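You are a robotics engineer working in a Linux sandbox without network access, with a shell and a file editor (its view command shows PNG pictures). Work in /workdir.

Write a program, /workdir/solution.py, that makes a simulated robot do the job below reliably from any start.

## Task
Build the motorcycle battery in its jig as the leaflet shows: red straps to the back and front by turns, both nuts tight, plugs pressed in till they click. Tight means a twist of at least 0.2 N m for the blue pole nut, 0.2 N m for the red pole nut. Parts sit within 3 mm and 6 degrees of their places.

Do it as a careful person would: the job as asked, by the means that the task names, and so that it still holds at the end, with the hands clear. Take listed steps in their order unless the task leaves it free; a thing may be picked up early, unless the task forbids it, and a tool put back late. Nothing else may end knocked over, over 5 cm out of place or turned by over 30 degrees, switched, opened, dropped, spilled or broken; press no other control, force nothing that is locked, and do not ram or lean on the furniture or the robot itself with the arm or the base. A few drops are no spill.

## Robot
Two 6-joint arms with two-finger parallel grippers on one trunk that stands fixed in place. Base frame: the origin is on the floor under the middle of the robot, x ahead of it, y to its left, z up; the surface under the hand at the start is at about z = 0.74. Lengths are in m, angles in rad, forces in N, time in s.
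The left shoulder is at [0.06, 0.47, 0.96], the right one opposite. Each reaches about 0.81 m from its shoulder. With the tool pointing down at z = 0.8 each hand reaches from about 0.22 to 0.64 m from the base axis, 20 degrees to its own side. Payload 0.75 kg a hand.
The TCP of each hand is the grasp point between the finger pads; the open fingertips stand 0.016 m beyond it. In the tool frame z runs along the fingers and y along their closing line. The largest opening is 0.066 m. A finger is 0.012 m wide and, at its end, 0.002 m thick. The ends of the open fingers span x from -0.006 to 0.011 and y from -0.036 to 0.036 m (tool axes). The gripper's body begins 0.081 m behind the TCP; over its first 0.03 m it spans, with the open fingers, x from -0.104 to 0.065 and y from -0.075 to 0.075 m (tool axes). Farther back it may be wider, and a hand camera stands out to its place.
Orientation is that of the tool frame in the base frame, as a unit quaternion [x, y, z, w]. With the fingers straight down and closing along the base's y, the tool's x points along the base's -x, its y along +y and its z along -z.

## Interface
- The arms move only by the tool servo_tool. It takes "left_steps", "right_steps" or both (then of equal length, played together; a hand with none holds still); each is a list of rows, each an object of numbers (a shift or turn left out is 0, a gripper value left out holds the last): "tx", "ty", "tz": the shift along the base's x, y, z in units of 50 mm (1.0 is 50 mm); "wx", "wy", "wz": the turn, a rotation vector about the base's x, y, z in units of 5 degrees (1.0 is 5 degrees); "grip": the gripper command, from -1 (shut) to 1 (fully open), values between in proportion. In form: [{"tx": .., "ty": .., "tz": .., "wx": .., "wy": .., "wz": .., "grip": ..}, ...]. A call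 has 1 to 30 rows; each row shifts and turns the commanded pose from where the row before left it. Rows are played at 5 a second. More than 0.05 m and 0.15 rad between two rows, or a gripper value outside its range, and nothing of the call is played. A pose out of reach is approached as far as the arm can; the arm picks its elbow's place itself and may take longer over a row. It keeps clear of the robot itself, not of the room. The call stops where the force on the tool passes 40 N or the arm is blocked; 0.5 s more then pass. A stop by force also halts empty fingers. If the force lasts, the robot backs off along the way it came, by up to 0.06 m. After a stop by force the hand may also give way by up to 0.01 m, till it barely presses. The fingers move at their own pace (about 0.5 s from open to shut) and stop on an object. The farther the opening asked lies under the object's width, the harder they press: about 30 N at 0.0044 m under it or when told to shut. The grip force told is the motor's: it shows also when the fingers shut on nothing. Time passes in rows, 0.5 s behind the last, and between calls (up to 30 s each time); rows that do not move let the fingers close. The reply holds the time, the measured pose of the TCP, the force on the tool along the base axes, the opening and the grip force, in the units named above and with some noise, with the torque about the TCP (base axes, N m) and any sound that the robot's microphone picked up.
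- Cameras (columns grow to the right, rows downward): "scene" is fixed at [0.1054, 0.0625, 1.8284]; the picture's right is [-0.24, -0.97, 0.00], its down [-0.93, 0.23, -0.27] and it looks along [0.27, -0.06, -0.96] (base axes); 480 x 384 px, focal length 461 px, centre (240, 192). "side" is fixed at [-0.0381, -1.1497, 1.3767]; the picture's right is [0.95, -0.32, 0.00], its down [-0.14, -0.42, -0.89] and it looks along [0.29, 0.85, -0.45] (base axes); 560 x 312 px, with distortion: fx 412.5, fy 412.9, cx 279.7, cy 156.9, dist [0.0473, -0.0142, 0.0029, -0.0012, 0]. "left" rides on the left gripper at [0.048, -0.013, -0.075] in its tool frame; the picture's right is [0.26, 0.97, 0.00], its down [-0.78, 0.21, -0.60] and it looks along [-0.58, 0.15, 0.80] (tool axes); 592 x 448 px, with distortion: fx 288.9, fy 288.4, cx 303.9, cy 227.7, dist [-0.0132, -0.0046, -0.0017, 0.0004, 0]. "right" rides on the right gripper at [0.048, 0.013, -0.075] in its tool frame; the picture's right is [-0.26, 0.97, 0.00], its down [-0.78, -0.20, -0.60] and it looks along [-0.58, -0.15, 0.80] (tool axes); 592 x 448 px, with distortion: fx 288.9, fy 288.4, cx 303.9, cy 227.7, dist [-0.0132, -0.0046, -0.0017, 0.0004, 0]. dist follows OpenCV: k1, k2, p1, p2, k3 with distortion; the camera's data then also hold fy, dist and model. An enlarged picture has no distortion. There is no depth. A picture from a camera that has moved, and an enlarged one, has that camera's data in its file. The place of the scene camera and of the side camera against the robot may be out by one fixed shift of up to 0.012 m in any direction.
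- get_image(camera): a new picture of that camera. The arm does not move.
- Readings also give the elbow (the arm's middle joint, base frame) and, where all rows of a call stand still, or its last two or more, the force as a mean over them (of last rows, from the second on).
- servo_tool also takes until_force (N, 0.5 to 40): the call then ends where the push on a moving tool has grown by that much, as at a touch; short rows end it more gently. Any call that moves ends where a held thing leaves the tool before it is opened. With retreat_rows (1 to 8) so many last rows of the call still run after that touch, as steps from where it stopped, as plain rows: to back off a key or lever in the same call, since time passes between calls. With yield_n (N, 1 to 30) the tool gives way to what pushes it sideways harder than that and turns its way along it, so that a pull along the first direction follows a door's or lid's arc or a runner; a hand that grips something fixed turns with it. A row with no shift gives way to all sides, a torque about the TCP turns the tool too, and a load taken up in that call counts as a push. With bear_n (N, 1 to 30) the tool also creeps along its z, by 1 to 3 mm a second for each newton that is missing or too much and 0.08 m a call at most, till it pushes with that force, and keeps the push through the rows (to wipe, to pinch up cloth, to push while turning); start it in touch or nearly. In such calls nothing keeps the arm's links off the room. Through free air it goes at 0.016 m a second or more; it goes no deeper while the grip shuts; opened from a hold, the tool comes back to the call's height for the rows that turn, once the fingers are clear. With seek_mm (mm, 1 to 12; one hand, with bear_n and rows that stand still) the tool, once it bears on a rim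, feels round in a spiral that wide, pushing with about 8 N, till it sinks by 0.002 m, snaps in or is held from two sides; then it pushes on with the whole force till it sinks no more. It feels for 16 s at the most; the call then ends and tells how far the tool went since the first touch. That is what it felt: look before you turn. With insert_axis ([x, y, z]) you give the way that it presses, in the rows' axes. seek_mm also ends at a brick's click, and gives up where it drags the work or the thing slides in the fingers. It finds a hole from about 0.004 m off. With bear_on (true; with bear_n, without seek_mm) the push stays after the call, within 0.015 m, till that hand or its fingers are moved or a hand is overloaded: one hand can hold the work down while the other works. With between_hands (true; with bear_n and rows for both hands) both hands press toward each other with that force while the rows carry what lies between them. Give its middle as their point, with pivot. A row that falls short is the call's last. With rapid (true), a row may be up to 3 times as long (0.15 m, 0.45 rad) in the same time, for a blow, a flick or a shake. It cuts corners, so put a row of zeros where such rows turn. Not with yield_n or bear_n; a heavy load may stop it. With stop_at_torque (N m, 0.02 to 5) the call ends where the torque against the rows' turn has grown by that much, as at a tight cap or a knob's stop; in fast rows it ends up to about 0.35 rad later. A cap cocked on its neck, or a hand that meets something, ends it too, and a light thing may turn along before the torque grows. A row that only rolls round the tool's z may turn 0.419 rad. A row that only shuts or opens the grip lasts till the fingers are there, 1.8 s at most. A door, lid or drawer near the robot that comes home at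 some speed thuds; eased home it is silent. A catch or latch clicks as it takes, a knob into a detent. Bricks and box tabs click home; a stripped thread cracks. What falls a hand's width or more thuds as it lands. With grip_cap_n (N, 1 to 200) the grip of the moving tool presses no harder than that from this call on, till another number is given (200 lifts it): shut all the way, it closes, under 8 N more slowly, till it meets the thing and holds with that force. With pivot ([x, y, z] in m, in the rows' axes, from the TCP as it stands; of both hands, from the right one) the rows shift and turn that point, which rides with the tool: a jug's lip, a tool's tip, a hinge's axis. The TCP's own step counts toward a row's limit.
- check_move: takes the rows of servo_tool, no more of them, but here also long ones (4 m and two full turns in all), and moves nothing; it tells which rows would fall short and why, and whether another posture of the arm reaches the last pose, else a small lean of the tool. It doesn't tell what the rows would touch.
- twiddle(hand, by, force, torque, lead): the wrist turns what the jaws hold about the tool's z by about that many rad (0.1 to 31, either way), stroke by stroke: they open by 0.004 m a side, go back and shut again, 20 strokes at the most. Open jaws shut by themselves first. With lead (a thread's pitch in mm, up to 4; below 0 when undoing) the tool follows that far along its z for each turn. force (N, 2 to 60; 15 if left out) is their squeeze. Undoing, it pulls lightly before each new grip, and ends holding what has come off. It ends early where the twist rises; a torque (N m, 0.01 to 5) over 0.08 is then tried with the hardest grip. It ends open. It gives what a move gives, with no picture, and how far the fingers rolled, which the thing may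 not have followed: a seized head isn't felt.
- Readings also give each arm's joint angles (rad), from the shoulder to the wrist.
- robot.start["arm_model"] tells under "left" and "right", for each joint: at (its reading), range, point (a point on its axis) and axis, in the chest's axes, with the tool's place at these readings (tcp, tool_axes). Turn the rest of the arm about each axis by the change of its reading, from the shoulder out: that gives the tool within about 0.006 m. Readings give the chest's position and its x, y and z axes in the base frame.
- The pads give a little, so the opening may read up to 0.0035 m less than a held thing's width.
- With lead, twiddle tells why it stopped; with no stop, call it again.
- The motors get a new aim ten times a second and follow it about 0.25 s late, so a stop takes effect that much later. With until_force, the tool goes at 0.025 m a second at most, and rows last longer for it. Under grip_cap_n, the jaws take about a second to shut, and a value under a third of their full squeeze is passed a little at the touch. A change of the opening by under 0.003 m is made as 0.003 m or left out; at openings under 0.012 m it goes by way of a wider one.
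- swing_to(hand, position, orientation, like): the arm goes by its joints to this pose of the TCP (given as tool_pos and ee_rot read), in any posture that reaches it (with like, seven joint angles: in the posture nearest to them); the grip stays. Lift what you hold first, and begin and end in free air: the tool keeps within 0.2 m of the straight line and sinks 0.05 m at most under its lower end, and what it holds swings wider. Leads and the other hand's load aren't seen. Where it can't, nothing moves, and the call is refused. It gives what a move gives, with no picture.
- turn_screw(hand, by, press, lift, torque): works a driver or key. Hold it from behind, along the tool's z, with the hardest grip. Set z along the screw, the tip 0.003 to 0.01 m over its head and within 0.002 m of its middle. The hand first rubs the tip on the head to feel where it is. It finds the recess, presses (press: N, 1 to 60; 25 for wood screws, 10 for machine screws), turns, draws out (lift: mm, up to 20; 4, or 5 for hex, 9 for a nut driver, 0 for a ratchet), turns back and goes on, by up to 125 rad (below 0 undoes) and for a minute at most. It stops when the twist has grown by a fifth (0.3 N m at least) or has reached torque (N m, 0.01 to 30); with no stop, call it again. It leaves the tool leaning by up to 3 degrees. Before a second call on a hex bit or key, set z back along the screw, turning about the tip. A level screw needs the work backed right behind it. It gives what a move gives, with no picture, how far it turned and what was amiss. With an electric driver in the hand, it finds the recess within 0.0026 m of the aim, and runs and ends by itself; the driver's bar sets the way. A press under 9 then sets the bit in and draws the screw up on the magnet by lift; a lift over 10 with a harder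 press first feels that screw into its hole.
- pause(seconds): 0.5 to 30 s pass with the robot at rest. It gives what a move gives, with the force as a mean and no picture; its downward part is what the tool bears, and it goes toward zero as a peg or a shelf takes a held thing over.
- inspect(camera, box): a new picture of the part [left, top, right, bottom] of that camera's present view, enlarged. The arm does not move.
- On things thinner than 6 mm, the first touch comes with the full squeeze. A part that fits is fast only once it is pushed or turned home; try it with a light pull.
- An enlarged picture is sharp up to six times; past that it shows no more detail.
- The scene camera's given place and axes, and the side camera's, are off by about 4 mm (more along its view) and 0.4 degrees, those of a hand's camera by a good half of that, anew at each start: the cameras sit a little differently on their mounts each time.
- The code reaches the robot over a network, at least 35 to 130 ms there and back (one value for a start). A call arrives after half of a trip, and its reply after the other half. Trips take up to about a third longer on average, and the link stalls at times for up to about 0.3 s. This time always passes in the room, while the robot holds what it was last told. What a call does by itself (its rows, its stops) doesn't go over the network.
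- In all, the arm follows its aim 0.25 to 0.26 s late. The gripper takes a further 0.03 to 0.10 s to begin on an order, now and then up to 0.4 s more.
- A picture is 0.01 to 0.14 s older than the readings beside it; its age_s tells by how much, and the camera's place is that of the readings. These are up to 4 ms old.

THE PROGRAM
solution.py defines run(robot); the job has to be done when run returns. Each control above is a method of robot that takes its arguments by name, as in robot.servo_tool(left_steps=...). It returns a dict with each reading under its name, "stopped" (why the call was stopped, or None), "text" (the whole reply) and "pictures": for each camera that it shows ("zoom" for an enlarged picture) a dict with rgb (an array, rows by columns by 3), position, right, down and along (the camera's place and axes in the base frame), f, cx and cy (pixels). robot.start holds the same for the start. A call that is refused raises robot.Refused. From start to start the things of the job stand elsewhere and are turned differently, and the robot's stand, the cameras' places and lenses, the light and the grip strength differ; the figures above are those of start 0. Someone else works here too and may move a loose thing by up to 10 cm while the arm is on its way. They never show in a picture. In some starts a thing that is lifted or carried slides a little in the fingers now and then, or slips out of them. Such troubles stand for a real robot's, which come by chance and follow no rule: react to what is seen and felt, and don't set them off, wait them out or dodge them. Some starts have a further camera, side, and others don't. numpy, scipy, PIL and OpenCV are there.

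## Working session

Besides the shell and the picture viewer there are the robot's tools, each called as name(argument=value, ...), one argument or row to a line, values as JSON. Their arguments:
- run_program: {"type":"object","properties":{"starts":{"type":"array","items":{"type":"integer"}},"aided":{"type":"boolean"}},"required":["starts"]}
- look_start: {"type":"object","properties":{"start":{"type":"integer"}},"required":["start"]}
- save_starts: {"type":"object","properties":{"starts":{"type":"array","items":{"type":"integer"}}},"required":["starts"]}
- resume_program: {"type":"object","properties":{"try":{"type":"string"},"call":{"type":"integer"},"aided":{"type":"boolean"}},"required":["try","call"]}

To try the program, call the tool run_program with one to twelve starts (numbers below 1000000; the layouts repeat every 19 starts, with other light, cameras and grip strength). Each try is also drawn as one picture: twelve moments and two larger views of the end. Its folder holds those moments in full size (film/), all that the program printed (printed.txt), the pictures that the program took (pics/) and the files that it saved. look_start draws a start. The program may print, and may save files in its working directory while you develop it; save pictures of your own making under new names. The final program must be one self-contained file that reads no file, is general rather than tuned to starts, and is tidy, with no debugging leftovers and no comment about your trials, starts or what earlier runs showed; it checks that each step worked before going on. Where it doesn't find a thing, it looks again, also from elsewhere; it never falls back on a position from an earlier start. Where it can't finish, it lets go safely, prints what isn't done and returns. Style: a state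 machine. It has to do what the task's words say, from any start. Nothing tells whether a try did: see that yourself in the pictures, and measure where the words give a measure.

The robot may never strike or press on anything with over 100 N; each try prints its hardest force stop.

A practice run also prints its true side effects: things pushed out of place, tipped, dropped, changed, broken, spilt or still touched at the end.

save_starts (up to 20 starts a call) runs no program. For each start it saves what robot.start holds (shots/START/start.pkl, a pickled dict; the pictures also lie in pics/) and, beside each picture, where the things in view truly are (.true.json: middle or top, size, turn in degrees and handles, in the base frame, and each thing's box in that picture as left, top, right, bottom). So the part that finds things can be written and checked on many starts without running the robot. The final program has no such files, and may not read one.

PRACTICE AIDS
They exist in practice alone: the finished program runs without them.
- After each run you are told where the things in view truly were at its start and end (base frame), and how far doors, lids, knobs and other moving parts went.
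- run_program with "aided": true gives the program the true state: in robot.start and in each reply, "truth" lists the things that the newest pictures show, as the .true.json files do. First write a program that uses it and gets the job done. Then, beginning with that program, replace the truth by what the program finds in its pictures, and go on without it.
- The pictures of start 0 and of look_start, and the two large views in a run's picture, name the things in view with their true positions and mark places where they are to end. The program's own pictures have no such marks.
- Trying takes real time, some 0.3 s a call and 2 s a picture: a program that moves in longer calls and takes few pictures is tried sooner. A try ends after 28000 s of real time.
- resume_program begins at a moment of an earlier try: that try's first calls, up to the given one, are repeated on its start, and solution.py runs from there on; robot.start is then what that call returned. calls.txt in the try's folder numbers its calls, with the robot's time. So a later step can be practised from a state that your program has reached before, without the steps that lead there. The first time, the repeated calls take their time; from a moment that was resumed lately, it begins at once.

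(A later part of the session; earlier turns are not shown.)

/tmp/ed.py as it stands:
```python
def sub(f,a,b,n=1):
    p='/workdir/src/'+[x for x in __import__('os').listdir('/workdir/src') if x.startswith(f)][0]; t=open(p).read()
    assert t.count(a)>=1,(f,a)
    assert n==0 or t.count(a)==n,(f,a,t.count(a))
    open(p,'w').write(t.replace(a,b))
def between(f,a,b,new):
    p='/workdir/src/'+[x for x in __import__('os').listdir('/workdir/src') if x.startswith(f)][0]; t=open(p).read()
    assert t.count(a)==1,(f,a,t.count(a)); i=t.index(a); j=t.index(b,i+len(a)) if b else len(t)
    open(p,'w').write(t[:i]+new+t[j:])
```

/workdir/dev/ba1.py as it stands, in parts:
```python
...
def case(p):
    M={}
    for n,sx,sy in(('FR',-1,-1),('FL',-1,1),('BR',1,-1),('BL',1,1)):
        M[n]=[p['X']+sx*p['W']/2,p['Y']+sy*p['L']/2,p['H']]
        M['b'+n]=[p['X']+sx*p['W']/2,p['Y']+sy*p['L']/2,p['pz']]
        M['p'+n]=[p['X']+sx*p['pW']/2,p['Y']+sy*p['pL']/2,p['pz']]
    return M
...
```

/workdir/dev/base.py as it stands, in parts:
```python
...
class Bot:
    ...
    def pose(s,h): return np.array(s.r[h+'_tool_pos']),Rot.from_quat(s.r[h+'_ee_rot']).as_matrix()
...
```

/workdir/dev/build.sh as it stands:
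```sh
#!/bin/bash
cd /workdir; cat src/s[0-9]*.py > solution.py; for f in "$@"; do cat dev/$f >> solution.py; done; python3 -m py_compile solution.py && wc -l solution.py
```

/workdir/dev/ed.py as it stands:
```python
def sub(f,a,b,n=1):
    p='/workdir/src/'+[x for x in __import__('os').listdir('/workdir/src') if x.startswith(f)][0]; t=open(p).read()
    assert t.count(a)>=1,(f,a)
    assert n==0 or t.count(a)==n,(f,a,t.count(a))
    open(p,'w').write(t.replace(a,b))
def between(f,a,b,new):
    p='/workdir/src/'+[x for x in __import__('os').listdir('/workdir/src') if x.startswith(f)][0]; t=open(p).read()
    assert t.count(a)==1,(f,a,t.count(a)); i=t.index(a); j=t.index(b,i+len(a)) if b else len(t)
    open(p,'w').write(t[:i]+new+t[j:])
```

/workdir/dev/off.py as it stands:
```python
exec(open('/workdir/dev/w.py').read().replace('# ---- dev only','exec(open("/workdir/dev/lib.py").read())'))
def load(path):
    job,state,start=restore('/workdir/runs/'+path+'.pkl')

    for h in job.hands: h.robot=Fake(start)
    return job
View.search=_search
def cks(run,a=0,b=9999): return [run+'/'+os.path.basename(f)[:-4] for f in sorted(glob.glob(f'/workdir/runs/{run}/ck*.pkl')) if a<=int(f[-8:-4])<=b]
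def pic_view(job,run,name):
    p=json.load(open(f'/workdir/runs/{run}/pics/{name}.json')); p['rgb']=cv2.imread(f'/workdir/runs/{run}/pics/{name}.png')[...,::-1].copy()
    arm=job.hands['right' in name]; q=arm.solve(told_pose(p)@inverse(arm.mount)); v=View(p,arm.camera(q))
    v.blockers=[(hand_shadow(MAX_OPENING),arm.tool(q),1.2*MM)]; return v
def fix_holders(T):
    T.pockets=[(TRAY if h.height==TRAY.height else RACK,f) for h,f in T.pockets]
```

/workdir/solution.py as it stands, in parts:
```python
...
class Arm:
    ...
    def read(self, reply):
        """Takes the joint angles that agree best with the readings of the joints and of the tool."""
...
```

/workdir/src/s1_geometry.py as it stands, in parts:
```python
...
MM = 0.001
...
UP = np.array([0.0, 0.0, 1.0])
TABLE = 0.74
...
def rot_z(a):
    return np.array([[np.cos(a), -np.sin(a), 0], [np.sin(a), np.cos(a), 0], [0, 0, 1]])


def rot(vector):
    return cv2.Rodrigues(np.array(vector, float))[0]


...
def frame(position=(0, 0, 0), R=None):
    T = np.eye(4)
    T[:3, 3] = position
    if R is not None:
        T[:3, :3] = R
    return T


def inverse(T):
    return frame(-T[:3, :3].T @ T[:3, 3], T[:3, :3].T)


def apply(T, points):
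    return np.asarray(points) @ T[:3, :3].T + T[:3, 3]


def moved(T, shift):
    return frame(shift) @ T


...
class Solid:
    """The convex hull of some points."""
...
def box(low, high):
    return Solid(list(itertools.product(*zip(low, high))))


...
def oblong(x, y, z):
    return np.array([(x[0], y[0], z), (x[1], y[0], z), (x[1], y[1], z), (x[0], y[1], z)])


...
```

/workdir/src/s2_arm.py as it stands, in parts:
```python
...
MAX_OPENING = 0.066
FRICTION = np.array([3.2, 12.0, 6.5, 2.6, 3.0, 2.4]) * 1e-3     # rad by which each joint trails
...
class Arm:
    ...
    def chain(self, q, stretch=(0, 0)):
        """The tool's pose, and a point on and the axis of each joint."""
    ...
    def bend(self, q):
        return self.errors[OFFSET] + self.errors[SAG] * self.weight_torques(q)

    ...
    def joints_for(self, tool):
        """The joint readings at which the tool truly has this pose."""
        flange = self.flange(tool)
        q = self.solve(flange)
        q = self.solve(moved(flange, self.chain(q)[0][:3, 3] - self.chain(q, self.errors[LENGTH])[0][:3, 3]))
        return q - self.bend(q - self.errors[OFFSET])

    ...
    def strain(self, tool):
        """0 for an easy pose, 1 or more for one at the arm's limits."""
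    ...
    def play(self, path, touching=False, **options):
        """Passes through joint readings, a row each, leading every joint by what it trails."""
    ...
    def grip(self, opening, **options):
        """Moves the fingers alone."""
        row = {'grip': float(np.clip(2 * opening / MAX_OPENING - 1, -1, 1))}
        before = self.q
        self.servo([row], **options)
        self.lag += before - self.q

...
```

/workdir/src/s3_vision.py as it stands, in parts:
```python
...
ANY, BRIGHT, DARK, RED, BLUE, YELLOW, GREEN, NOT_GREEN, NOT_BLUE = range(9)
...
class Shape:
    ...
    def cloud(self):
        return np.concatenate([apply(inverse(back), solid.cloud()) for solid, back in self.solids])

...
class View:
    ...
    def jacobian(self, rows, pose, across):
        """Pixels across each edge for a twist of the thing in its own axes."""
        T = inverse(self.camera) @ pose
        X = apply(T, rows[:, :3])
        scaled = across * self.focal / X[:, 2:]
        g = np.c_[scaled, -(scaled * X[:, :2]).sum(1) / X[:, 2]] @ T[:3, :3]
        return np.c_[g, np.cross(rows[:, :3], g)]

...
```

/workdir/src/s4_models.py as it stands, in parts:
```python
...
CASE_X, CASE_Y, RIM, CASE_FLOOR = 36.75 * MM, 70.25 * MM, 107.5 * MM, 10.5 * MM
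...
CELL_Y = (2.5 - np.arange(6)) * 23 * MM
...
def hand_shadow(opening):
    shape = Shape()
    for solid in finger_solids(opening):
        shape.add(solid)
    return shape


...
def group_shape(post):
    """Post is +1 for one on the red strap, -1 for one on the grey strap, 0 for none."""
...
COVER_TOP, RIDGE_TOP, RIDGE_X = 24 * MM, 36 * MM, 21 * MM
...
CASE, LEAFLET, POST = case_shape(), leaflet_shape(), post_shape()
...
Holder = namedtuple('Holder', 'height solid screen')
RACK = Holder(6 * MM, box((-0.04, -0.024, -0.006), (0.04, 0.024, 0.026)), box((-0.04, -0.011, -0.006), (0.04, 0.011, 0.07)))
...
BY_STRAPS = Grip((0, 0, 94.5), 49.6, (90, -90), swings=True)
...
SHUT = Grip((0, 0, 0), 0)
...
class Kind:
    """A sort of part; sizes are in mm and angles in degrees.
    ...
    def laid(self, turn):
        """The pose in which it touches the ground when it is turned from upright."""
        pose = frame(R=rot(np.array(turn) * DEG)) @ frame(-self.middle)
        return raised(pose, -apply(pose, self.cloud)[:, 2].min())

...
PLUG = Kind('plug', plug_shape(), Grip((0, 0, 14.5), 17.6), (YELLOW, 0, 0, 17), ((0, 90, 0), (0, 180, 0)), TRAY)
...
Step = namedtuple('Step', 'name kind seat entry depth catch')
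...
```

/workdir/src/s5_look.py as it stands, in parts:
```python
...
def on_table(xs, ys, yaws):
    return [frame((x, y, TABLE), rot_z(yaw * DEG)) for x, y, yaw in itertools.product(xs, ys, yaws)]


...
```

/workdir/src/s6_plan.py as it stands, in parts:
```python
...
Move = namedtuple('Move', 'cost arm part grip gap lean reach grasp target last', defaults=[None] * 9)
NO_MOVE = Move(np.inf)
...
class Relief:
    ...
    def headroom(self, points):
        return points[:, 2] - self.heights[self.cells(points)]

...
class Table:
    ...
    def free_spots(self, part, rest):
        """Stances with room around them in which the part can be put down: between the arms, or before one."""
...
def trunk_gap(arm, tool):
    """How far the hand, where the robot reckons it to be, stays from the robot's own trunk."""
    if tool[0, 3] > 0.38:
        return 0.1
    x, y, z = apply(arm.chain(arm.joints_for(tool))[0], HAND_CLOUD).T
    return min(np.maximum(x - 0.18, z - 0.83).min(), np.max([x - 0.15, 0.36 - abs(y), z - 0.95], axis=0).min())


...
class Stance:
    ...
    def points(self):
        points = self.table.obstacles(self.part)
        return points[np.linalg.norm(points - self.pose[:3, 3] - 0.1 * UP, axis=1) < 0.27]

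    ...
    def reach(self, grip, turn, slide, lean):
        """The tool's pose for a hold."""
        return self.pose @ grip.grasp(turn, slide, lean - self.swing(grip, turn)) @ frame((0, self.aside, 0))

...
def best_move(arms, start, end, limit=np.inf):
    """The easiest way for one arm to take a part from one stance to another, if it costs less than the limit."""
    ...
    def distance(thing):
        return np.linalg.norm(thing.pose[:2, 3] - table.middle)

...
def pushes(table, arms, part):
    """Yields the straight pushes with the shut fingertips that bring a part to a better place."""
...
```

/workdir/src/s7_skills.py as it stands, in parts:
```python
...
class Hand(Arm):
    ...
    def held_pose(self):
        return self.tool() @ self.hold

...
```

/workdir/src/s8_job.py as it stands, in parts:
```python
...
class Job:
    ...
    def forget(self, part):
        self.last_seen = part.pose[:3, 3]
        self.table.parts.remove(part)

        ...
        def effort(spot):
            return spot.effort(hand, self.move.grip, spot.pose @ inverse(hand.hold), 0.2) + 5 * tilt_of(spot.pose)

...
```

```bash
cd /workdir; cat dev/w.py; cat dev/sum.py; cat dev/show.sh
```

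```text
# ---- dev only
import resource, pickle, time, sys, re, glob, traceback
np.set_printoptions(precision=4, suppress=True, linewidth=200)
REC=[]; NPIC=[0]; LOG=[None]; JOB=[None]
def note(*a):
    if LOG[0]: LOG[0].f.write('# '+' '.join(map(str,a))+'\n'); LOG[0].f.flush()
def mmdeg(d): return np.r_[np.round(d[:3]*1000,1),np.round(d[3:]/DEG,1)]
def draw(view,shape,pose):
    im=np.uint8(view.image*255); rows=shape.rows[view.showing(shape,pose)]
    for p in view.pixels(apply(pose,rows[:,:3])): cv2.circle(im,tuple(np.int32(np.round(p*16))),14,(255,0,255),-1,cv2.LINE_AA,4)
    return im
def short(t):
    for a,b in(('the force on the tool changed by as much as was asked','force'),("; the commanded pose now lies on the row's line, as far along as the tool got",''),(r' \((left|right) hand\)',''),('; the commanded pose is now the measured one','')): t=re.sub(a,b,t)
    return t[:400]
class Logged:
    def __init__(s,robot): s.r=robot; s.start=robot.start; s.Refused=robot.Refused; s.f=open('log.txt','w'); s.n=0; s.last=None; LOG[0]=s
    def __getattr__(s,name):
        def call(**k):
            s.n+=1
            rep=getattr(s.r,name)(**k)
            if 'truth' in rep and rep.get('pictures'): s.last=rep['truth']
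            h='left' if 'left_steps' in k or k.get('hand')=='left' else 'right'
            kk=' '.join('%s=%s'%(a[:7],b) for a,b in k.items() if not a.endswith('_steps') and a!='pivot')
            if h+'_steps' in k:
                rows=k[h+'_steps']; tot=[sum(r.get(a,0) for r in rows)*m for a,m in zip(('tx','ty','tz','wx','wy','wz'),(50,50,50,5,5,5))]
                kk+=' g%.2f'%rows[0]['grip'] if 'grip' in rows[0] else ' %dx%s'%(len(rows),np.round(tot,1).tolist())
                extra=short(' '.join(l for l in rep['text'].split('\n') if not l.startswith(('left_','right_','time_s','chest')) and 'joints allow' not in l))
                s.f.write('%d %.0f %s %s | %s F%s T%s o%.1f | %s | q%s\n'%(s.n,rep['time_s'],h[0],kk,np.round(np.array(rep[h+'_tool_pos'])*1000,1).tolist(),rep[h+'_contact_force'],rep[h+'_torque'][2],rep[h+'_opening']*1000,extra,rep[h+'_joint angles']))
                if 'crack' in extra or 'out of reach' in extra or 'blocked' in extra or '40' in extra: print('  !',s.n,extra[:150])
            s.f.flush()
            return rep
        return call
NAMES={MINUS:'minus end group',PLAIN:'small plate group',PLUS:'plus end group',COVER:'small battery cover',SEAL:'post seal',BUSH:'terminal bush',BLUE_NUT:'blue pole nut',RED_NUT:'red pole nut',PLUG:'filler plug'}
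def true_of(kind,pose):
    T=[t for t in LOG[0].last or [] if t['name']==NAMES[kind]]; m=apply(pose,kind.middle)
    if not T: return ''
    t=min(T,key=lambda t:np.linalg.norm(t['centre']-m)); return 'true %s tilt %s off %s'%(t['centre'],t['tilt'],np.round((m-t['centre'])*1000))
_search=View.search
def _logged_search(view,shape,poses,covariance,*a,**k):
    fit=_search(view,shape,poses,covariance,*a,**k)
    f=sys._getframe(1); who=f.f_code.co_name
    while who in('<genexpr>','refind'): f=f.f_back; who=f.f_code.co_name
    if who=='explanations' or who=='examine' and fit.score<0.5 or who in('sight_case','find_fingers') and fit.score>0.5: 
        if who not in('explanations','examine'): note(who,'%.2f'%fit.score,mmdeg(difference(fit.pose,poses[0])))
        return fit
    kind=([q for q in KINDS if shape in(q.shape,q.supplied)]+[None])[0]
    NPIC[0]+=1; t='%03d %s %s %.2f %d'%(NPIC[0],who,kind.name if kind else '',fit.score,max(fit.evidence,-99))
    note(t,mmdeg(difference(fit.pose,poses[0])),true_of(kind,fit.pose) if kind else '')
    im=draw(view,shape,fit.pose); cv2.putText(im,t,(4,18),0,0.7,(0,0,0),4); cv2.putText(im,t,(4,18),0,0.7,(255,255,0),2)
    cv2.imwrite('f%03d.jpg'%NPIC[0],im[...,::-1],[1,80])
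    if not hasattr(view,'jpg'): view.jpg=cv2.imencode('.jpg',np.uint8(view.image*255+.5),[1,97,cv2.IMWRITE_JPEG_SAMPLING_FACTOR,cv2.IMWRITE_JPEG_SAMPLING_FACTOR_444])[1]
    hand=JOB[0].move.arm if JOB[0] and JOB[0].move and JOB[0].move.arm else None
    REC.append(dict(tag=t,jpg=view.jpg,focal=view.focal,centre=view.centre,camera=view.camera,tool=hand and hand.tool(),opening=hand and hand.opening,expected=poses[0],covariance=covariance,pose=fit.pose))
    return fit
View.search=_logged_search
def _wrap(cls,name,show):
    old=getattr(cls,name)
    def new(self,*a,**k):
        r=old(self,*a,**k); note(name,show(self,r,*a)); return r
    setattr(cls,name,new)
_wrap(Hand,'tap',lambda s,r,t,st,i:'%s aim %s entry %.1f'%(np.round(r*1000,1),np.round((t-JOB[0].target)[:2,3]*1000,1),st.entry*1000))
_wrap(Hand,'push_home',lambda s,r,*a:'%.1f %s'%(r*1000,s.clicked))
_wrap(Hand,'push_till_click',lambda s,r,t:'%.1f %s'%(s.offset(t)[2]*1000,s.clicked))
_wrap(Hand,'reach_down',lambda s,r,t:'%s %s'%(r,np.round(s.offset(t)*1000,1)))
_wrap(Hand,'screw_on',lambda s,r,n,l,a,b,h:'%s lean %d %.1f..%.1f h %.1f'%(r,l/DEG,a,b,h*1000))
class Saver(pickle.Pickler):
    def persistent_id(s,o): return 'robot' if isinstance(o,Logged) else o.name if isinstance(o,Kind) else None
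    def reducer_override(s,o):
        if isinstance(o,type) and o.__module__ not in sys.modules or isinstance(o,type) and globals().get(o.__name__) is o and o.__name__ in('Job','Hand','SceneCamera','Table','Part','Step','Move','State'): return eval,('0#'+o.__name__,)
        return NotImplemented
class Loader(pickle.Unpickler):
    def persistent_load(s,i): return LOG[0] if i=='robot' else [k for k in KINDS if k.name==i][0]
    def find_class(s,m,n): return (lambda t:globals()[t[2:]]) if n=='eval' else super().find_class(m,n)
def checkpoint(job,state):
    r=LOG[0]; start=dict(r.start,pictures={h:dict(p,rgb=np.broadcast_to(np.uint8(0),p['rgb'].shape).shape) for h,p in r.start['pictures'].items()})
    with open('ck%04d.pkl'%r.n,'wb') as f: Saver(f).dump((r.n,start,job,state.name))
def restore(path):
    n,start,job,name=Loader(open(path,'rb')).load()
    for p in start['pictures'].values(): p['rgb']=np.zeros(p['rgb'],np.uint8)
    if LOG[0]: LOG[0].n=n; LOG[0].start=start
    return job,State[name],start
RESUME=None; STOP=None
def run(robot):
    robot=Logged(robot); t0=time.time(); counts=Counter()
    job,state=restore(RESUME)[:2] if RESUME else (Job(robot),State.FIND_FIXTURES); JOB[0]=job
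    try:
        while state is not State.END:
            if state in(State.CHOOSE,State.SURVEY,State.TIGHTEN,State.FIT,State.CALIBRATE): checkpoint(job,state)
            if STOP and STOP(job,state): break
            if time.time()-t0>3300: print('DEV TIME LIMIT'); break
            note('==',robot.n,state.name,job.steps[0].name if job.steps else '','%.0fs cpu %.0f %dMB'%(time.time()-t0,time.process_time(),resource.getrusage(0).ru_maxrss/1024)); was=state; counts[state.name]+=1
            try: state=getattr(job,state.name.lower())()
            except (Lost,Blocked) as e: note('raised',repr(e)); state=State.LOST if isinstance(e,Lost) else State.BLOCKED
            if was is State.CHOOSE and state in(State.PICK,State.PUSH): m=job.move; note('move',m.arm.name,'lean %d cost %.1f'%(m.lean/DEG,m.cost),m.last,'tilt %d'%(tilt_of(m.part.pose)/DEG),'ends'*m.grip.by_ends,'wide'*bool(m.gap>0.013),m.part.pose[:3,3],m.target[:3,3])
            if was is State.CALIBRATE:
                for a in job.hands: note(a.name,len(a.sightings),'rms',np.round(np.std([difference(c,a.camera(q)) for q,c,_ in a.sightings],0)*1000,2),np.round(a.lens[:3,3]*1000,1))
            if was is State.SURVEY: note('missing',{k.name:n for k,n in job.missing().items()})
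    finally:
        pickle.dump(dict(rec=REC),open('data.pkl','wb')); print(dict(counts),'%.0f s'%(time.time()-t0))
_setback=Job.setback
def _logged_setback(s,what,state): note('SETBACK',what); s.setbacks+=1; return state
Job.setback=_logged_setback
INJECT=None; DICE=np.random.default_rng()
_close_on=Hand.close_on; _servo=Hand.servo
def _inj_close(s,part,*a):
    ok=_close_on(s,part,*a); s.budget=INJECT(JOB[0],part) if ok and INJECT else None
    return ok
def _inj_servo(s,rows,**k):
    if s.part is not None and getattr(s,'budget',None) is not None:
        for i,r in enumerate(rows):
            s.budget-=0.05*np.linalg.norm([r.get(a,0) for a in('tx','ty','tz')])
            if s.budget<0:
                s.budget=None; rows=[dict(r) for r in rows[:i+2]]; rows[i]['grip']=min(1,2*(s.opening+0.005)/MAX_OPENING-1)
                _servo(s,rows,**k); _servo(s,[{'grip':-1}]); s.lag=np.zeros(6)
                note('DROP',s.part.kind.name,np.round(s.held_pose()[:3,3]-JOB[0].table.case[:3,3],3)); raise Lost
    return _servo(s,rows,**k)
Hand.close_on=_inj_close; Hand.servo=_inj_servo
_lost=Job.lost
def _logged_lost(job):
    hand,part=job.move.arm,job.move.part; r=_lost(job); p=part.pose[:3,3]
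    v=look(job.scene,p*(1,1,0)+np.array([(-.16,-.16,.74),(.16,.16,.74),(-.16,.16,.74),(.16,-.16,.74)])); NPIC[0]+=1
    cv2.imwrite('f%03d.jpg'%NPIC[0],np.uint8(v.image*255)[...,::-1]); T=[t for t in LOG[0].last or [] if t['name']==NAMES[part.kind]]
    T=sorted(T,key=lambda t:(t['tilt']<3,np.linalg.norm((t['centre']-p)[:2])))[:1]
    text='lost f%d '%NPIC[0]+' '.join('%s tilt %s'%(np.round(t['centre']-job.table.case[:3,3],3),t['tilt']) for t in T); note(text)
    return r
Job.lost=_logged_lost
"""one line per troubled step of some runs"""
import sys,re,glob
AB={'the part had to be pushed from where it lay':'PUSH','the part slipped from the fingers over its seat':'slipseat','the part slipped from the fingers':'slip','the part is not where it was':'gone','the fingers missed the part':'MISS','the part needs another hold':'rehold','no way to move the part':'NOWAY','no such part is in sight':'NOSIGHT','the hand did not get there':'BLOCK','the part is not home':'nothome','the part is not at its seat':'notseat','the part does not go in':'NOTIN','the part has slid too far in the fingers':'slid'}
for d in sorted(sum((glob.glob('/workdir/runs/'+a+'*') for a in sys.argv[1:]),[])):
    print(d[14:]); cur=None; ev=[]; n0=0
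    def flush():
        if any(not e.startswith('>') for e in ev): print('  %s %s: %s'%(n0,cur,' '.join(ev)))
    for l in open(d+'/log.txt'):
        w=l.split()
        if w[0]!='#': continue
        if w[1]=='==':
            name=' '.join(w[4:-4]); n=w[2]
            if name!=cur: flush(); cur,ev,n0=name,[],n
        elif w[1]=='SETBACK': t=' '.join(w[2:]); ev.append(AB.get(t,t))
        elif w[1]=='DROP': ev.append('D')
        elif w[1]=='SKIP': ev.append('***SKIP***')
        elif w[1]=='lost' and ev and 'tilt' in l: m=re.search(r'\[(.*)\] tilt (\d+)',l); ev.append('(%s t%s)'%(','.join('%d'%round(float(x)*1000) for x in m[1].split()),m[2]))
        elif w[1]=='move' and ev: m=re.search(r'(True|False) tilt (\d+)',l); ev.append('>%s:%s%s%s%s'%(n,m[2],'e'*('ends' in l),'w'*('wide' in l),'' if m[1]=='True' else 'r'))
        elif w[1]=='move': ev.append('>')
    flush()
show () 
{ 
    awk -v a=$2 -v b=$3 '$1+0>=a && $1+0<=b && $1!="#"' runs/$1/log.txt | sed 's/| q\[.*//; s/, /,/g' | cut -c1-200
}
notes () 
{ 
    grep '^#' runs/$1/log.txt | grep -v ' examine \|sight_case\|find_fingers' | awk -v a=$2 -v b=$3 '$2=="=="{on=($3>=a && $3<=b)} on' | sed 's/  */ /g; s/^# //' | cut -c1-150
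}
```

```bash
cd /workdir; cat > /tmp/tidy.py <<'EOF'
import sys; sys.path.insert(0,'/workdir/dev')
from ed import sub, between
sub('s1','import enum\n','''"""Builds the motorcycle battery in its jig, as the leaflet shows.

The job is a state machine (State, Job and run, at the end of this file). It finds the case, calibrates
both arms and their cameras on it, and surveys the table. Then, for each step of the leaflet, it chooses
a part and a hand, picks the part, fits it by sight and touch, and checks that it sits. A part that has
slipped or been moved is looked for again, and stood upright or handed over by way of the table.

Things are found by matching the edges of their shapes to the pictures. A pose is a 4 x 4 matrix in the
base frame; lengths are in m and angles in rad unless a place says otherwise.
"""

import enum
''')
sub('s2',"        self.force = np.array(reply[self.name + '_contact_force'])\n","")
sub('s2','''                A = np.r_[self.jacobian(self.q, now[:3, 3]) / allowed[:, None], np.diag(0.15 / 0.003 * FRICTION / 0.004)]
''','''                A = np.r_[self.jacobian(self.q, now[:3, 3]) / allowed[:, None], np.diag(RELUCTANCE)]
''')
sub('s2','''DROOP = np''','''RELUCTANCE = 12500 * FRICTION                                   # stiff joints are spared in fine corrections
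DROOP = np''')
sub('s3','GREEN, NOT_GREEN, NOT_BLUE = range(9)','GREEN, NOT_BLUE = range(8)')
sub('s3','''    green = (2 * g - r - b) / total
    blue = (b - r) / total
    return np.stack([light, light, -light, (r - np.maximum(g, b)) / total, blue,
                     1.3 * (0.65 * r + 0.35 * g - b) / total, green, -green, -blue], -1)
''','''    blue = (b - r) / total
    return np.stack([light, light, -light, (r - np.maximum(g, b)) / total, blue,
                     1.3 * (0.65 * r + 0.35 * g - b) / total, (2 * g - r - b) / total, -blue], -1)
''')
sub('s3','''                BLUE: b - np.maximum(r, g), YELLOW: np.minimum(r, g) - b - np.abs(r - g) / 2}[colour] / (r + g + b + 0.2)
''','''                BLUE: b - np.maximum(r, g), YELLOW: np.minimum(r, g) - b - np.abs(r - g) / 2}[colour]
        tint /= r + g + b + 0.2
''')
sub('s3','PAD = 80\n','PAD = 80            # pixels of empty border around a picture that is searched\n')
sub('s4','''RACK = Holder(6 * MM, box((-0.04, -0.024, -0.006), (0.04, 0.024, 0.026)), box((-0.04, -0.011, -0.006), (0.04, 0.011, 0.07)))
TRAY = Holder(7 * MM, box((-0.02, -0.02, -0.007), (0.02, 0.02, 0.0105)), box((-0.02, -0.02, -0.007), (0.02, 0.02, 0.01)))
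''','''RACK = Holder(6 * MM, box((-0.04, -0.024, -0.006), (0.04, 0.024, 0.026)),
              box((-0.04, -0.011, -0.006), (0.04, 0.011, 0.07)))
TRAY = Holder(7 * MM, box((-0.02, -0.02, -0.007), (0.02, 0.02, 0.0105)),
              box((-0.02, -0.02, -0.007), (0.02, 0.02, 0.01)))
''')
sub('s4','''# By how many degrees, and in how many directions, a part that is not round, and one that is, may be propped up.
LEANINGS = ((22, 4), (45, 8), (67, 12), (90, 12)), [(tilt, 1) for tilt in (22, 45, 67, 112, 135, 157)]
''','''# By how many degrees, and in how many directions, a part may be propped up.
LEANINGS = (22, 4), (45, 8), (67, 12), (90, 12)
ROUND_LEANINGS = [(tilt, 1) for tilt in (22, 45, 67, 112, 135, 157)]
''')
sub('s4','''        self.leanings = [self.laid(rot_z(a)[:, 1] * tilt) for tilt, count in LEANINGS[self.round]
''','''        self.leanings = [self.laid(rot_z(a)[:, 1] * tilt)
                         for tilt, count in (ROUND_LEANINGS if self.round else LEANINGS)
''')
sub('s4','''    Kind(name, group_shape(post), BY_STRAPS, (RED, 19, 0, 104), ((90, 0, 0), (-90, 0, 0), (0, 90, 0), (0, -90, 0)), RACK, None)
''','''    Kind(name, group_shape(post), BY_STRAPS, (RED, 19, 0, 104),
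         ((90, 0, 0), (-90, 0, 0), (0, 90, 0), (0, -90, 0)), RACK, spin=None)
''')
sub('s4','''    steps = [Step(f'{kind.name} in cell {cell + 1}', kind, frame((0, CELL_Y[cell], CASE_FLOOR), rot_z(cell % 2 * np.pi)),
                  RIM - CASE_FLOOR, 6 * MM, 2 * MM)
''','''    steps = [Step(f'{kind.name} in cell {cell + 1}', kind,
                  frame((0, CELL_Y[cell], CASE_FLOOR), rot_z(cell % 2 * np.pi)), RIM - CASE_FLOOR, 6 * MM, 2 * MM)
''')
sub('s4','''    return steps + [Step(f'plug in cell {cell + 1}', PLUG, frame((RIDGE_X, CELL_Y[cell], 126 * MM)), 11 * MM, 5 * MM, 1.7 * MM)
                    for cell in np.argsort(-far_end * CELL_Y)]
''','''    return steps + [Step(f'plug in cell {cell + 1}', PLUG,
                         frame((RIDGE_X, CELL_Y[cell], 126 * MM)), 11 * MM, 5 * MM, 1.7 * MM)
                    for cell in np.argsort(-far_end * CELL_Y)]
''')
sub('s5','''    poses = on_table(case[0, 3] + np.arange(0.12, 0.35, 0.07), case[1, 3] + np.arange(-0.21, 0.22, 0.07), range(-27, 28, 3))
''','''    x, y = case[:2, 3]
    poses = on_table(x + np.arange(0.12, 0.35, 0.07), y + np.arange(-0.21, 0.22, 0.07), range(-27, 28, 3))
''')
sub('s5','''    spots = table.case[:3, 3] + list(itertools.product(np.arange(-0.22, 0.33, 0.025), np.arange(-0.6, 0.6, 0.025), [0.01]))
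''','''    grid = itertools.product(np.arange(-0.22, 0.33, 0.025), np.arange(-0.6, 0.6, 0.025), [0.01])
    spots = table.case[:3, 3] + list(grid)
''')
sub('s5','''                view.blockers = [(hand_shadow(MAX_OPENING), tool, 2 * MM), (CASE, table.case, 0.01), (LEAFLET, table.leaflet, 0)]
''','''                view.blockers = [(hand_shadow(MAX_OPENING), tool, 2 * MM), (CASE, table.case, 0.01),
                                 (LEAFLET, table.leaflet, 0)]
''')
sub('s6','''HAND_BODY = [Solid([oblong((-x, x), (-y, y), z) for x, y in ((0.021, 0.076), (0.033, 0.01)) for z in (-0.112, -0.0795)]),
''','''HAND_BODY = [Solid([oblong((-x, x), (-y, y), z)
                    for x, y in ((0.021, 0.076), (0.033, 0.01)) for z in (-0.112, -0.0795)]),
''')
sub('s6','''        return tuple(np.moveaxis(np.clip((points[..., :2] - self.CORNER) / self.CELL, 0, self.SIZE - 1).astype(int), -1, 0))
''','''        index = np.clip((points[..., :2] - self.CORNER) / self.CELL, 0, self.SIZE - 1).astype(int)
        return index[..., 0], index[..., 1]
''')
sub('s6','''                    self.fixed = np.r_[self.fixed, apply(frame(foot, self.case[:3, :3]), holder.solid.cloud())]
                    self.holders.solids.append((holder.screen if holder is TRAY else holder.solid, inverse(frame(foot, self.case[:3, :3]))))
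''','''                    pose = frame(foot, self.case[:3, :3])
                    self.fixed = np.r_[self.fixed, apply(pose, holder.solid.cloud())]
                    self.holders.solids.append((holder.screen if holder is TRAY else holder.solid, inverse(pose)))
''')
sub('s6','''        return [other for other in self.parts if other is not part and other.kind.round and not (other.fitted or other.supplied)
                and np.linalg.norm((other.pose - part.pose)[:3, 3]) < 0.05]
''','''        return [other for other in self.parts
                if other is not part and other.kind.round and not (other.fitted or other.supplied)
                and np.linalg.norm((other.pose - part.pose)[:3, 3]) < 0.05]
''')
sub('s6','''        return [(shape, pose, 0.3 * MM) for shape, pose in things + [(CASE, self.case), (LEAFLET, self.leaflet), (self.holders, np.eye(4))]
                if shape not in but]
''','''        things += [(CASE, self.case), (LEAFLET, self.leaflet), (self.holders, np.eye(4))]
        return [(shape, pose, 0.3 * MM) for shape, pose in things if shape not in but]
''')
sub('s6','''        """The angle by which the part is off upright about the line between the fingers, if it swings back by itself."""
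''','''        """How far the part is off upright about the line between the fingers, if it swings back by itself."""
''')
sub('s6','''            reach, grasp = inverse(part.pose) @ start.reach(grip, *grip.holds[i], lean), grip.grasp(*grip.holds[i], lean)
''','''            reach = inverse(part.pose) @ start.reach(grip, *grip.holds[i], lean)
            grasp = grip.grasp(*grip.holds[i], lean)
''')
sub('s6','''            moves = [best_move(arms, start, spot) for spot in table.free_spots(part, np.eye(4)) if distance(spot) > 0.13]
''','''            spots = [spot for spot in table.free_spots(part, np.eye(4)) if distance(spot) > 0.13]
            moves = [best_move(arms, start, spot) for spot in spots]
''')
sub('s6','''            efforts = [effort if effort == np.inf else max(effort, during.effort(arm, SHUT, moved(hand, first + gap + shift), 0.15))
''','''            efforts = [effort if effort == np.inf else
                       max(effort, during.effort(arm, SHUT, moved(hand, first + gap + shift), 0.15))
''')
sub('s6','''                reach = inverse(part.pose) @ moved(hand, first)
                yield Move(then + min(efforts) / 3, arm, part, SHUT, 0, 0, reach, reach, moved(part.pose, gap + shift), False)
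''','''                reach, target = inverse(part.pose) @ moved(hand, first), moved(part.pose, gap + shift)
                yield Move(then + min(efforts) / 3, arm, part, SHUT, 0, 0, reach, reach, target, False)
''')
sub('s6','''    return best if best.arm else min((move for part in parts if not part.supplied for move in pushes(table, arms, part)),
                                     key=lambda move: move.cost, default=NO_MOVE)
''','''    moves = (move for part in parts if not part.supplied for move in pushes(table, arms, part))
    return best if best.arm else min(moves, key=lambda move: move.cost, default=NO_MOVE)
''')
sub('s7','''        """Goes to a height above a pose: with a load by a low way if there is one, or else over the top of everything."""
''','''        """Goes to a height above a pose: with a load by a low way if there is one, or else over everything."""
''')
sub('s7','''        if all(relief.headroom(apply(tool, load)).min() > 6 * MM and self.strain(tool) < 1 and trunk_gap(self, tool) > 0.008
               for tool in tools):
''','''        if all(relief.headroom(apply(tool, load)).min() > 6 * MM and self.strain(tool) < 1
               and trunk_gap(self, tool) > 0.008 for tool in tools):
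''')
sub('s7','''        path = [moved(tool, rot(t * swing) @ spoke - spoke + t * (TABLE - pose[2, 3]) * UP * (pose[2, 3] < TABLE + 0.012))
                for t in np.linspace(0.1, 1, 12)]
        self.play([self.joints_for(pose) for pose in path], touching=True)
''','''        sink = pose[2, 3] - TABLE if pose[2, 3] < TABLE + 0.012 else 0
        self.play([self.joints_for(moved(tool, rot(t * swing) @ spoke - spoke - t * sink * UP))
                   for t in np.linspace(0.1, 1, 12)], touching=True)
''')
sub('s8','''        if not parts:
            for part in [part for part in self.table.parts if part.kind.colour == self.steps[0].kind.colour and not part.fitted]:
                self.forget(part)
''','''        if not parts:       # it may have been taken for another part of its colour
            for part in list(self.table.parts):
                if part.kind.colour == self.steps[0].kind.colour and not part.fitted:
                    self.forget(part)
''')
sub('s8','''        nut.on_thread = height < 6 * MM or self.setbacks % 2 == 0
''','''        nut.on_thread = height < 6 * MM or self.setbacks % 2 == 0       # one that stays high twice is set on anew
''')
EOF
python3 /tmp/tidy.py && dev/build.sh && awk 'length>120 {print FILENAME": "FNR}' src/*.py; python3 -c "print(0.15/0.003/0.004)"; cat dev/reg.py | head -40
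```

```text
2293 solution.py
12500.0
import sys
src=sys.argv[1]
exec(open('/workdir/dev/off.py').read().replace('open("/workdir/dev/lib.py").read()','open("/workdir/dev/lib.py").read().replace("/src/","/%s/")'%src))
def sm(m): return 'none' if m.arm is None else '%s %d %.1f %s'%(m.arm.name[0],round(m.lean/DEG),m.cost,'' if m.last else 'r')
for run in sys.argv[2:]:
  done=set()
  for ck in cks(run):
    job,state,start=restore('/workdir/runs/'+ck+'.pkl')
    for h in job.hands: h.robot=Fake(start)
    if not job.steps or state not in(State.CHOOSE,State.TIGHTEN) or (state,job.steps[0].name) in done: continue
    done.add((state,job.steps[0].name))
    T=job.table; fix_holders(T); T.fixed=np.r_[T.fixed,Table(T.case,T.leaflet).fixed]
    parts=[p for p in T.parts if p.kind is job.steps[0].kind and not p.fitted]
    if not parts: continue
    if state is State.TIGHTEN:
        s=best_stroke(T,job.hands,parts[0]); print(ck,'stroke',s and (s[0].name,round(s[1]/DEG),round(s[2]-s[3],1)))
    else: print(ck,job.steps[0].name,sm(plan(T,job.hands,parts,job.goal(parts[0]))),flush=True)
```

```bash
cd /workdir; cat > dev/unused.py <<'EOF'
import ast,sys,collections
t=ast.parse(open('/workdir/solution.py').read())
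loads=collections.Counter(); attrs=collections.Counter()
for n in ast.walk(t):
    if isinstance(n,ast.Name) and isinstance(n.ctx,ast.Load): loads[n.id]+=1
    if isinstance(n,ast.Attribute) and isinstance(n.ctx,ast.Load): attrs[n.attr]+=1
for n in t.body:
    names=[]
    if isinstance(n,(ast.FunctionDef,ast.ClassDef)): names=[n.name]
    elif isinstance(n,ast.Assign): names=[m.id for x in n.targets for m in ast.walk(x) if isinstance(m,ast.Name)]
    elif isinstance(n,(ast.Import,ast.ImportFrom)): names=[a.asname or a.name for a in n.names]
    for k in names:
        if not loads[k]: print('unused global',k)
    if isinstance(n,ast.ClassDef):
        for m in n.body:
            if isinstance(m,ast.FunctionDef) and not attrs[m.name] and not m.name.startswith('__'): print('unused method',n.name,m.name)
for n in ast.walk(t):
    if isinstance(n,ast.Attribute) and isinstance(n.ctx,ast.Store) and not attrs[n.attr]: print('unused attr',n.attr,n.lineno)
    if isinstance(n,ast.FunctionDef):
        L={m.id for m in ast.walk(n) if isinstance(m,ast.Name) and isinstance(m.ctx,ast.Load)}
        for k in {m.id for m in ast.walk(n) if isinstance(m,ast.Name) and isinstance(m.ctx,ast.Store)}|{a.arg for a in n.args.args}:
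            if k not in L and k not in('_','self'): print('unused local',n.name,k)
import builtins,symtable
top=symtable.symtable(open('/workdir/solution.py').read(),'s','exec'); G={s.get_name() for s in top.get_symbols() if s.is_assigned() or s.is_imported() or s.is_namespace()}
def walk(tb):
    for s in tb.get_symbols():
        if s.is_global() and s.is_referenced() and s.get_name() not in G and not hasattr(builtins,s.get_name()): print('undefined',tb.get_name(),s.get_name())
    for c in tb.get_children(): walk(c)
walk(top)
EOF
python3 dev/unused.py; (python3 dev/reg.py src 036_start0052 > /tmp/a.txt 2>&1; python3 dev/reg.py src_old8 036_start0052 > /tmp/b.txt 2>&1; diff /tmp/a.txt /tmp/b.txt; wc -l /tmp/a.txt; tail -3 /tmp/a.txt); ls runs | tail -12
```

```text
unused method Job find_fixtures
unused method Job survey
unused method Job choose
unused method Job push
unused method Job pick
unused method Job set_down
unused method Job check
unused method Job tighten
unused method Job lost
unused method Job blocked
unused method Job finish
unused global run
unused local sensitivity axes
unused local inspect_hold pose
0 /tmp/a.txt
034_start51
034_start52
034_start53
036_start49
036_start52
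036_start55
036_start56
036_start57
036_start66
036_start69
036_start70
037_start57
```

```bash
cd /workdir; python3 - <<'EOF'
import sys; sys.path.insert(0,'/workdir/dev')
from ed import sub
sub('s2','flange, points, axes = self.chain(q + self.bend(q))','flange, points, _ = self.chain(q + self.bend(q))')
sub('s7','kind, pose, tool = self.part.kind, self.held_pose(), self.tool()','kind, tool = self.part.kind, self.tool()')
EOF
(python3 dev/reg.py src 036_start52 > /tmp/a.txt 2>&1 & python3 dev/reg.py src_old8 036_start52 > /tmp/b.txt 2>&1; wait; diff /tmp/a.txt /tmp/b.txt; wc -l /tmp/a.txt; tail -3 /tmp/a.txt); dev/build.sh w.py; df -h /workdir | tail -1
```

```text
21 /tmp/a.txt
036_start52/ck0845 plug in cell 3 r 15 10.1 r
036_start52/ck0889 plug in cell 2 r 15 10.3 r
036_start52/ck0938 plug in cell 1 r 0 7.3 r
2420 solution.py
/dev/vda        252G  9.4G   72G  12% /
```

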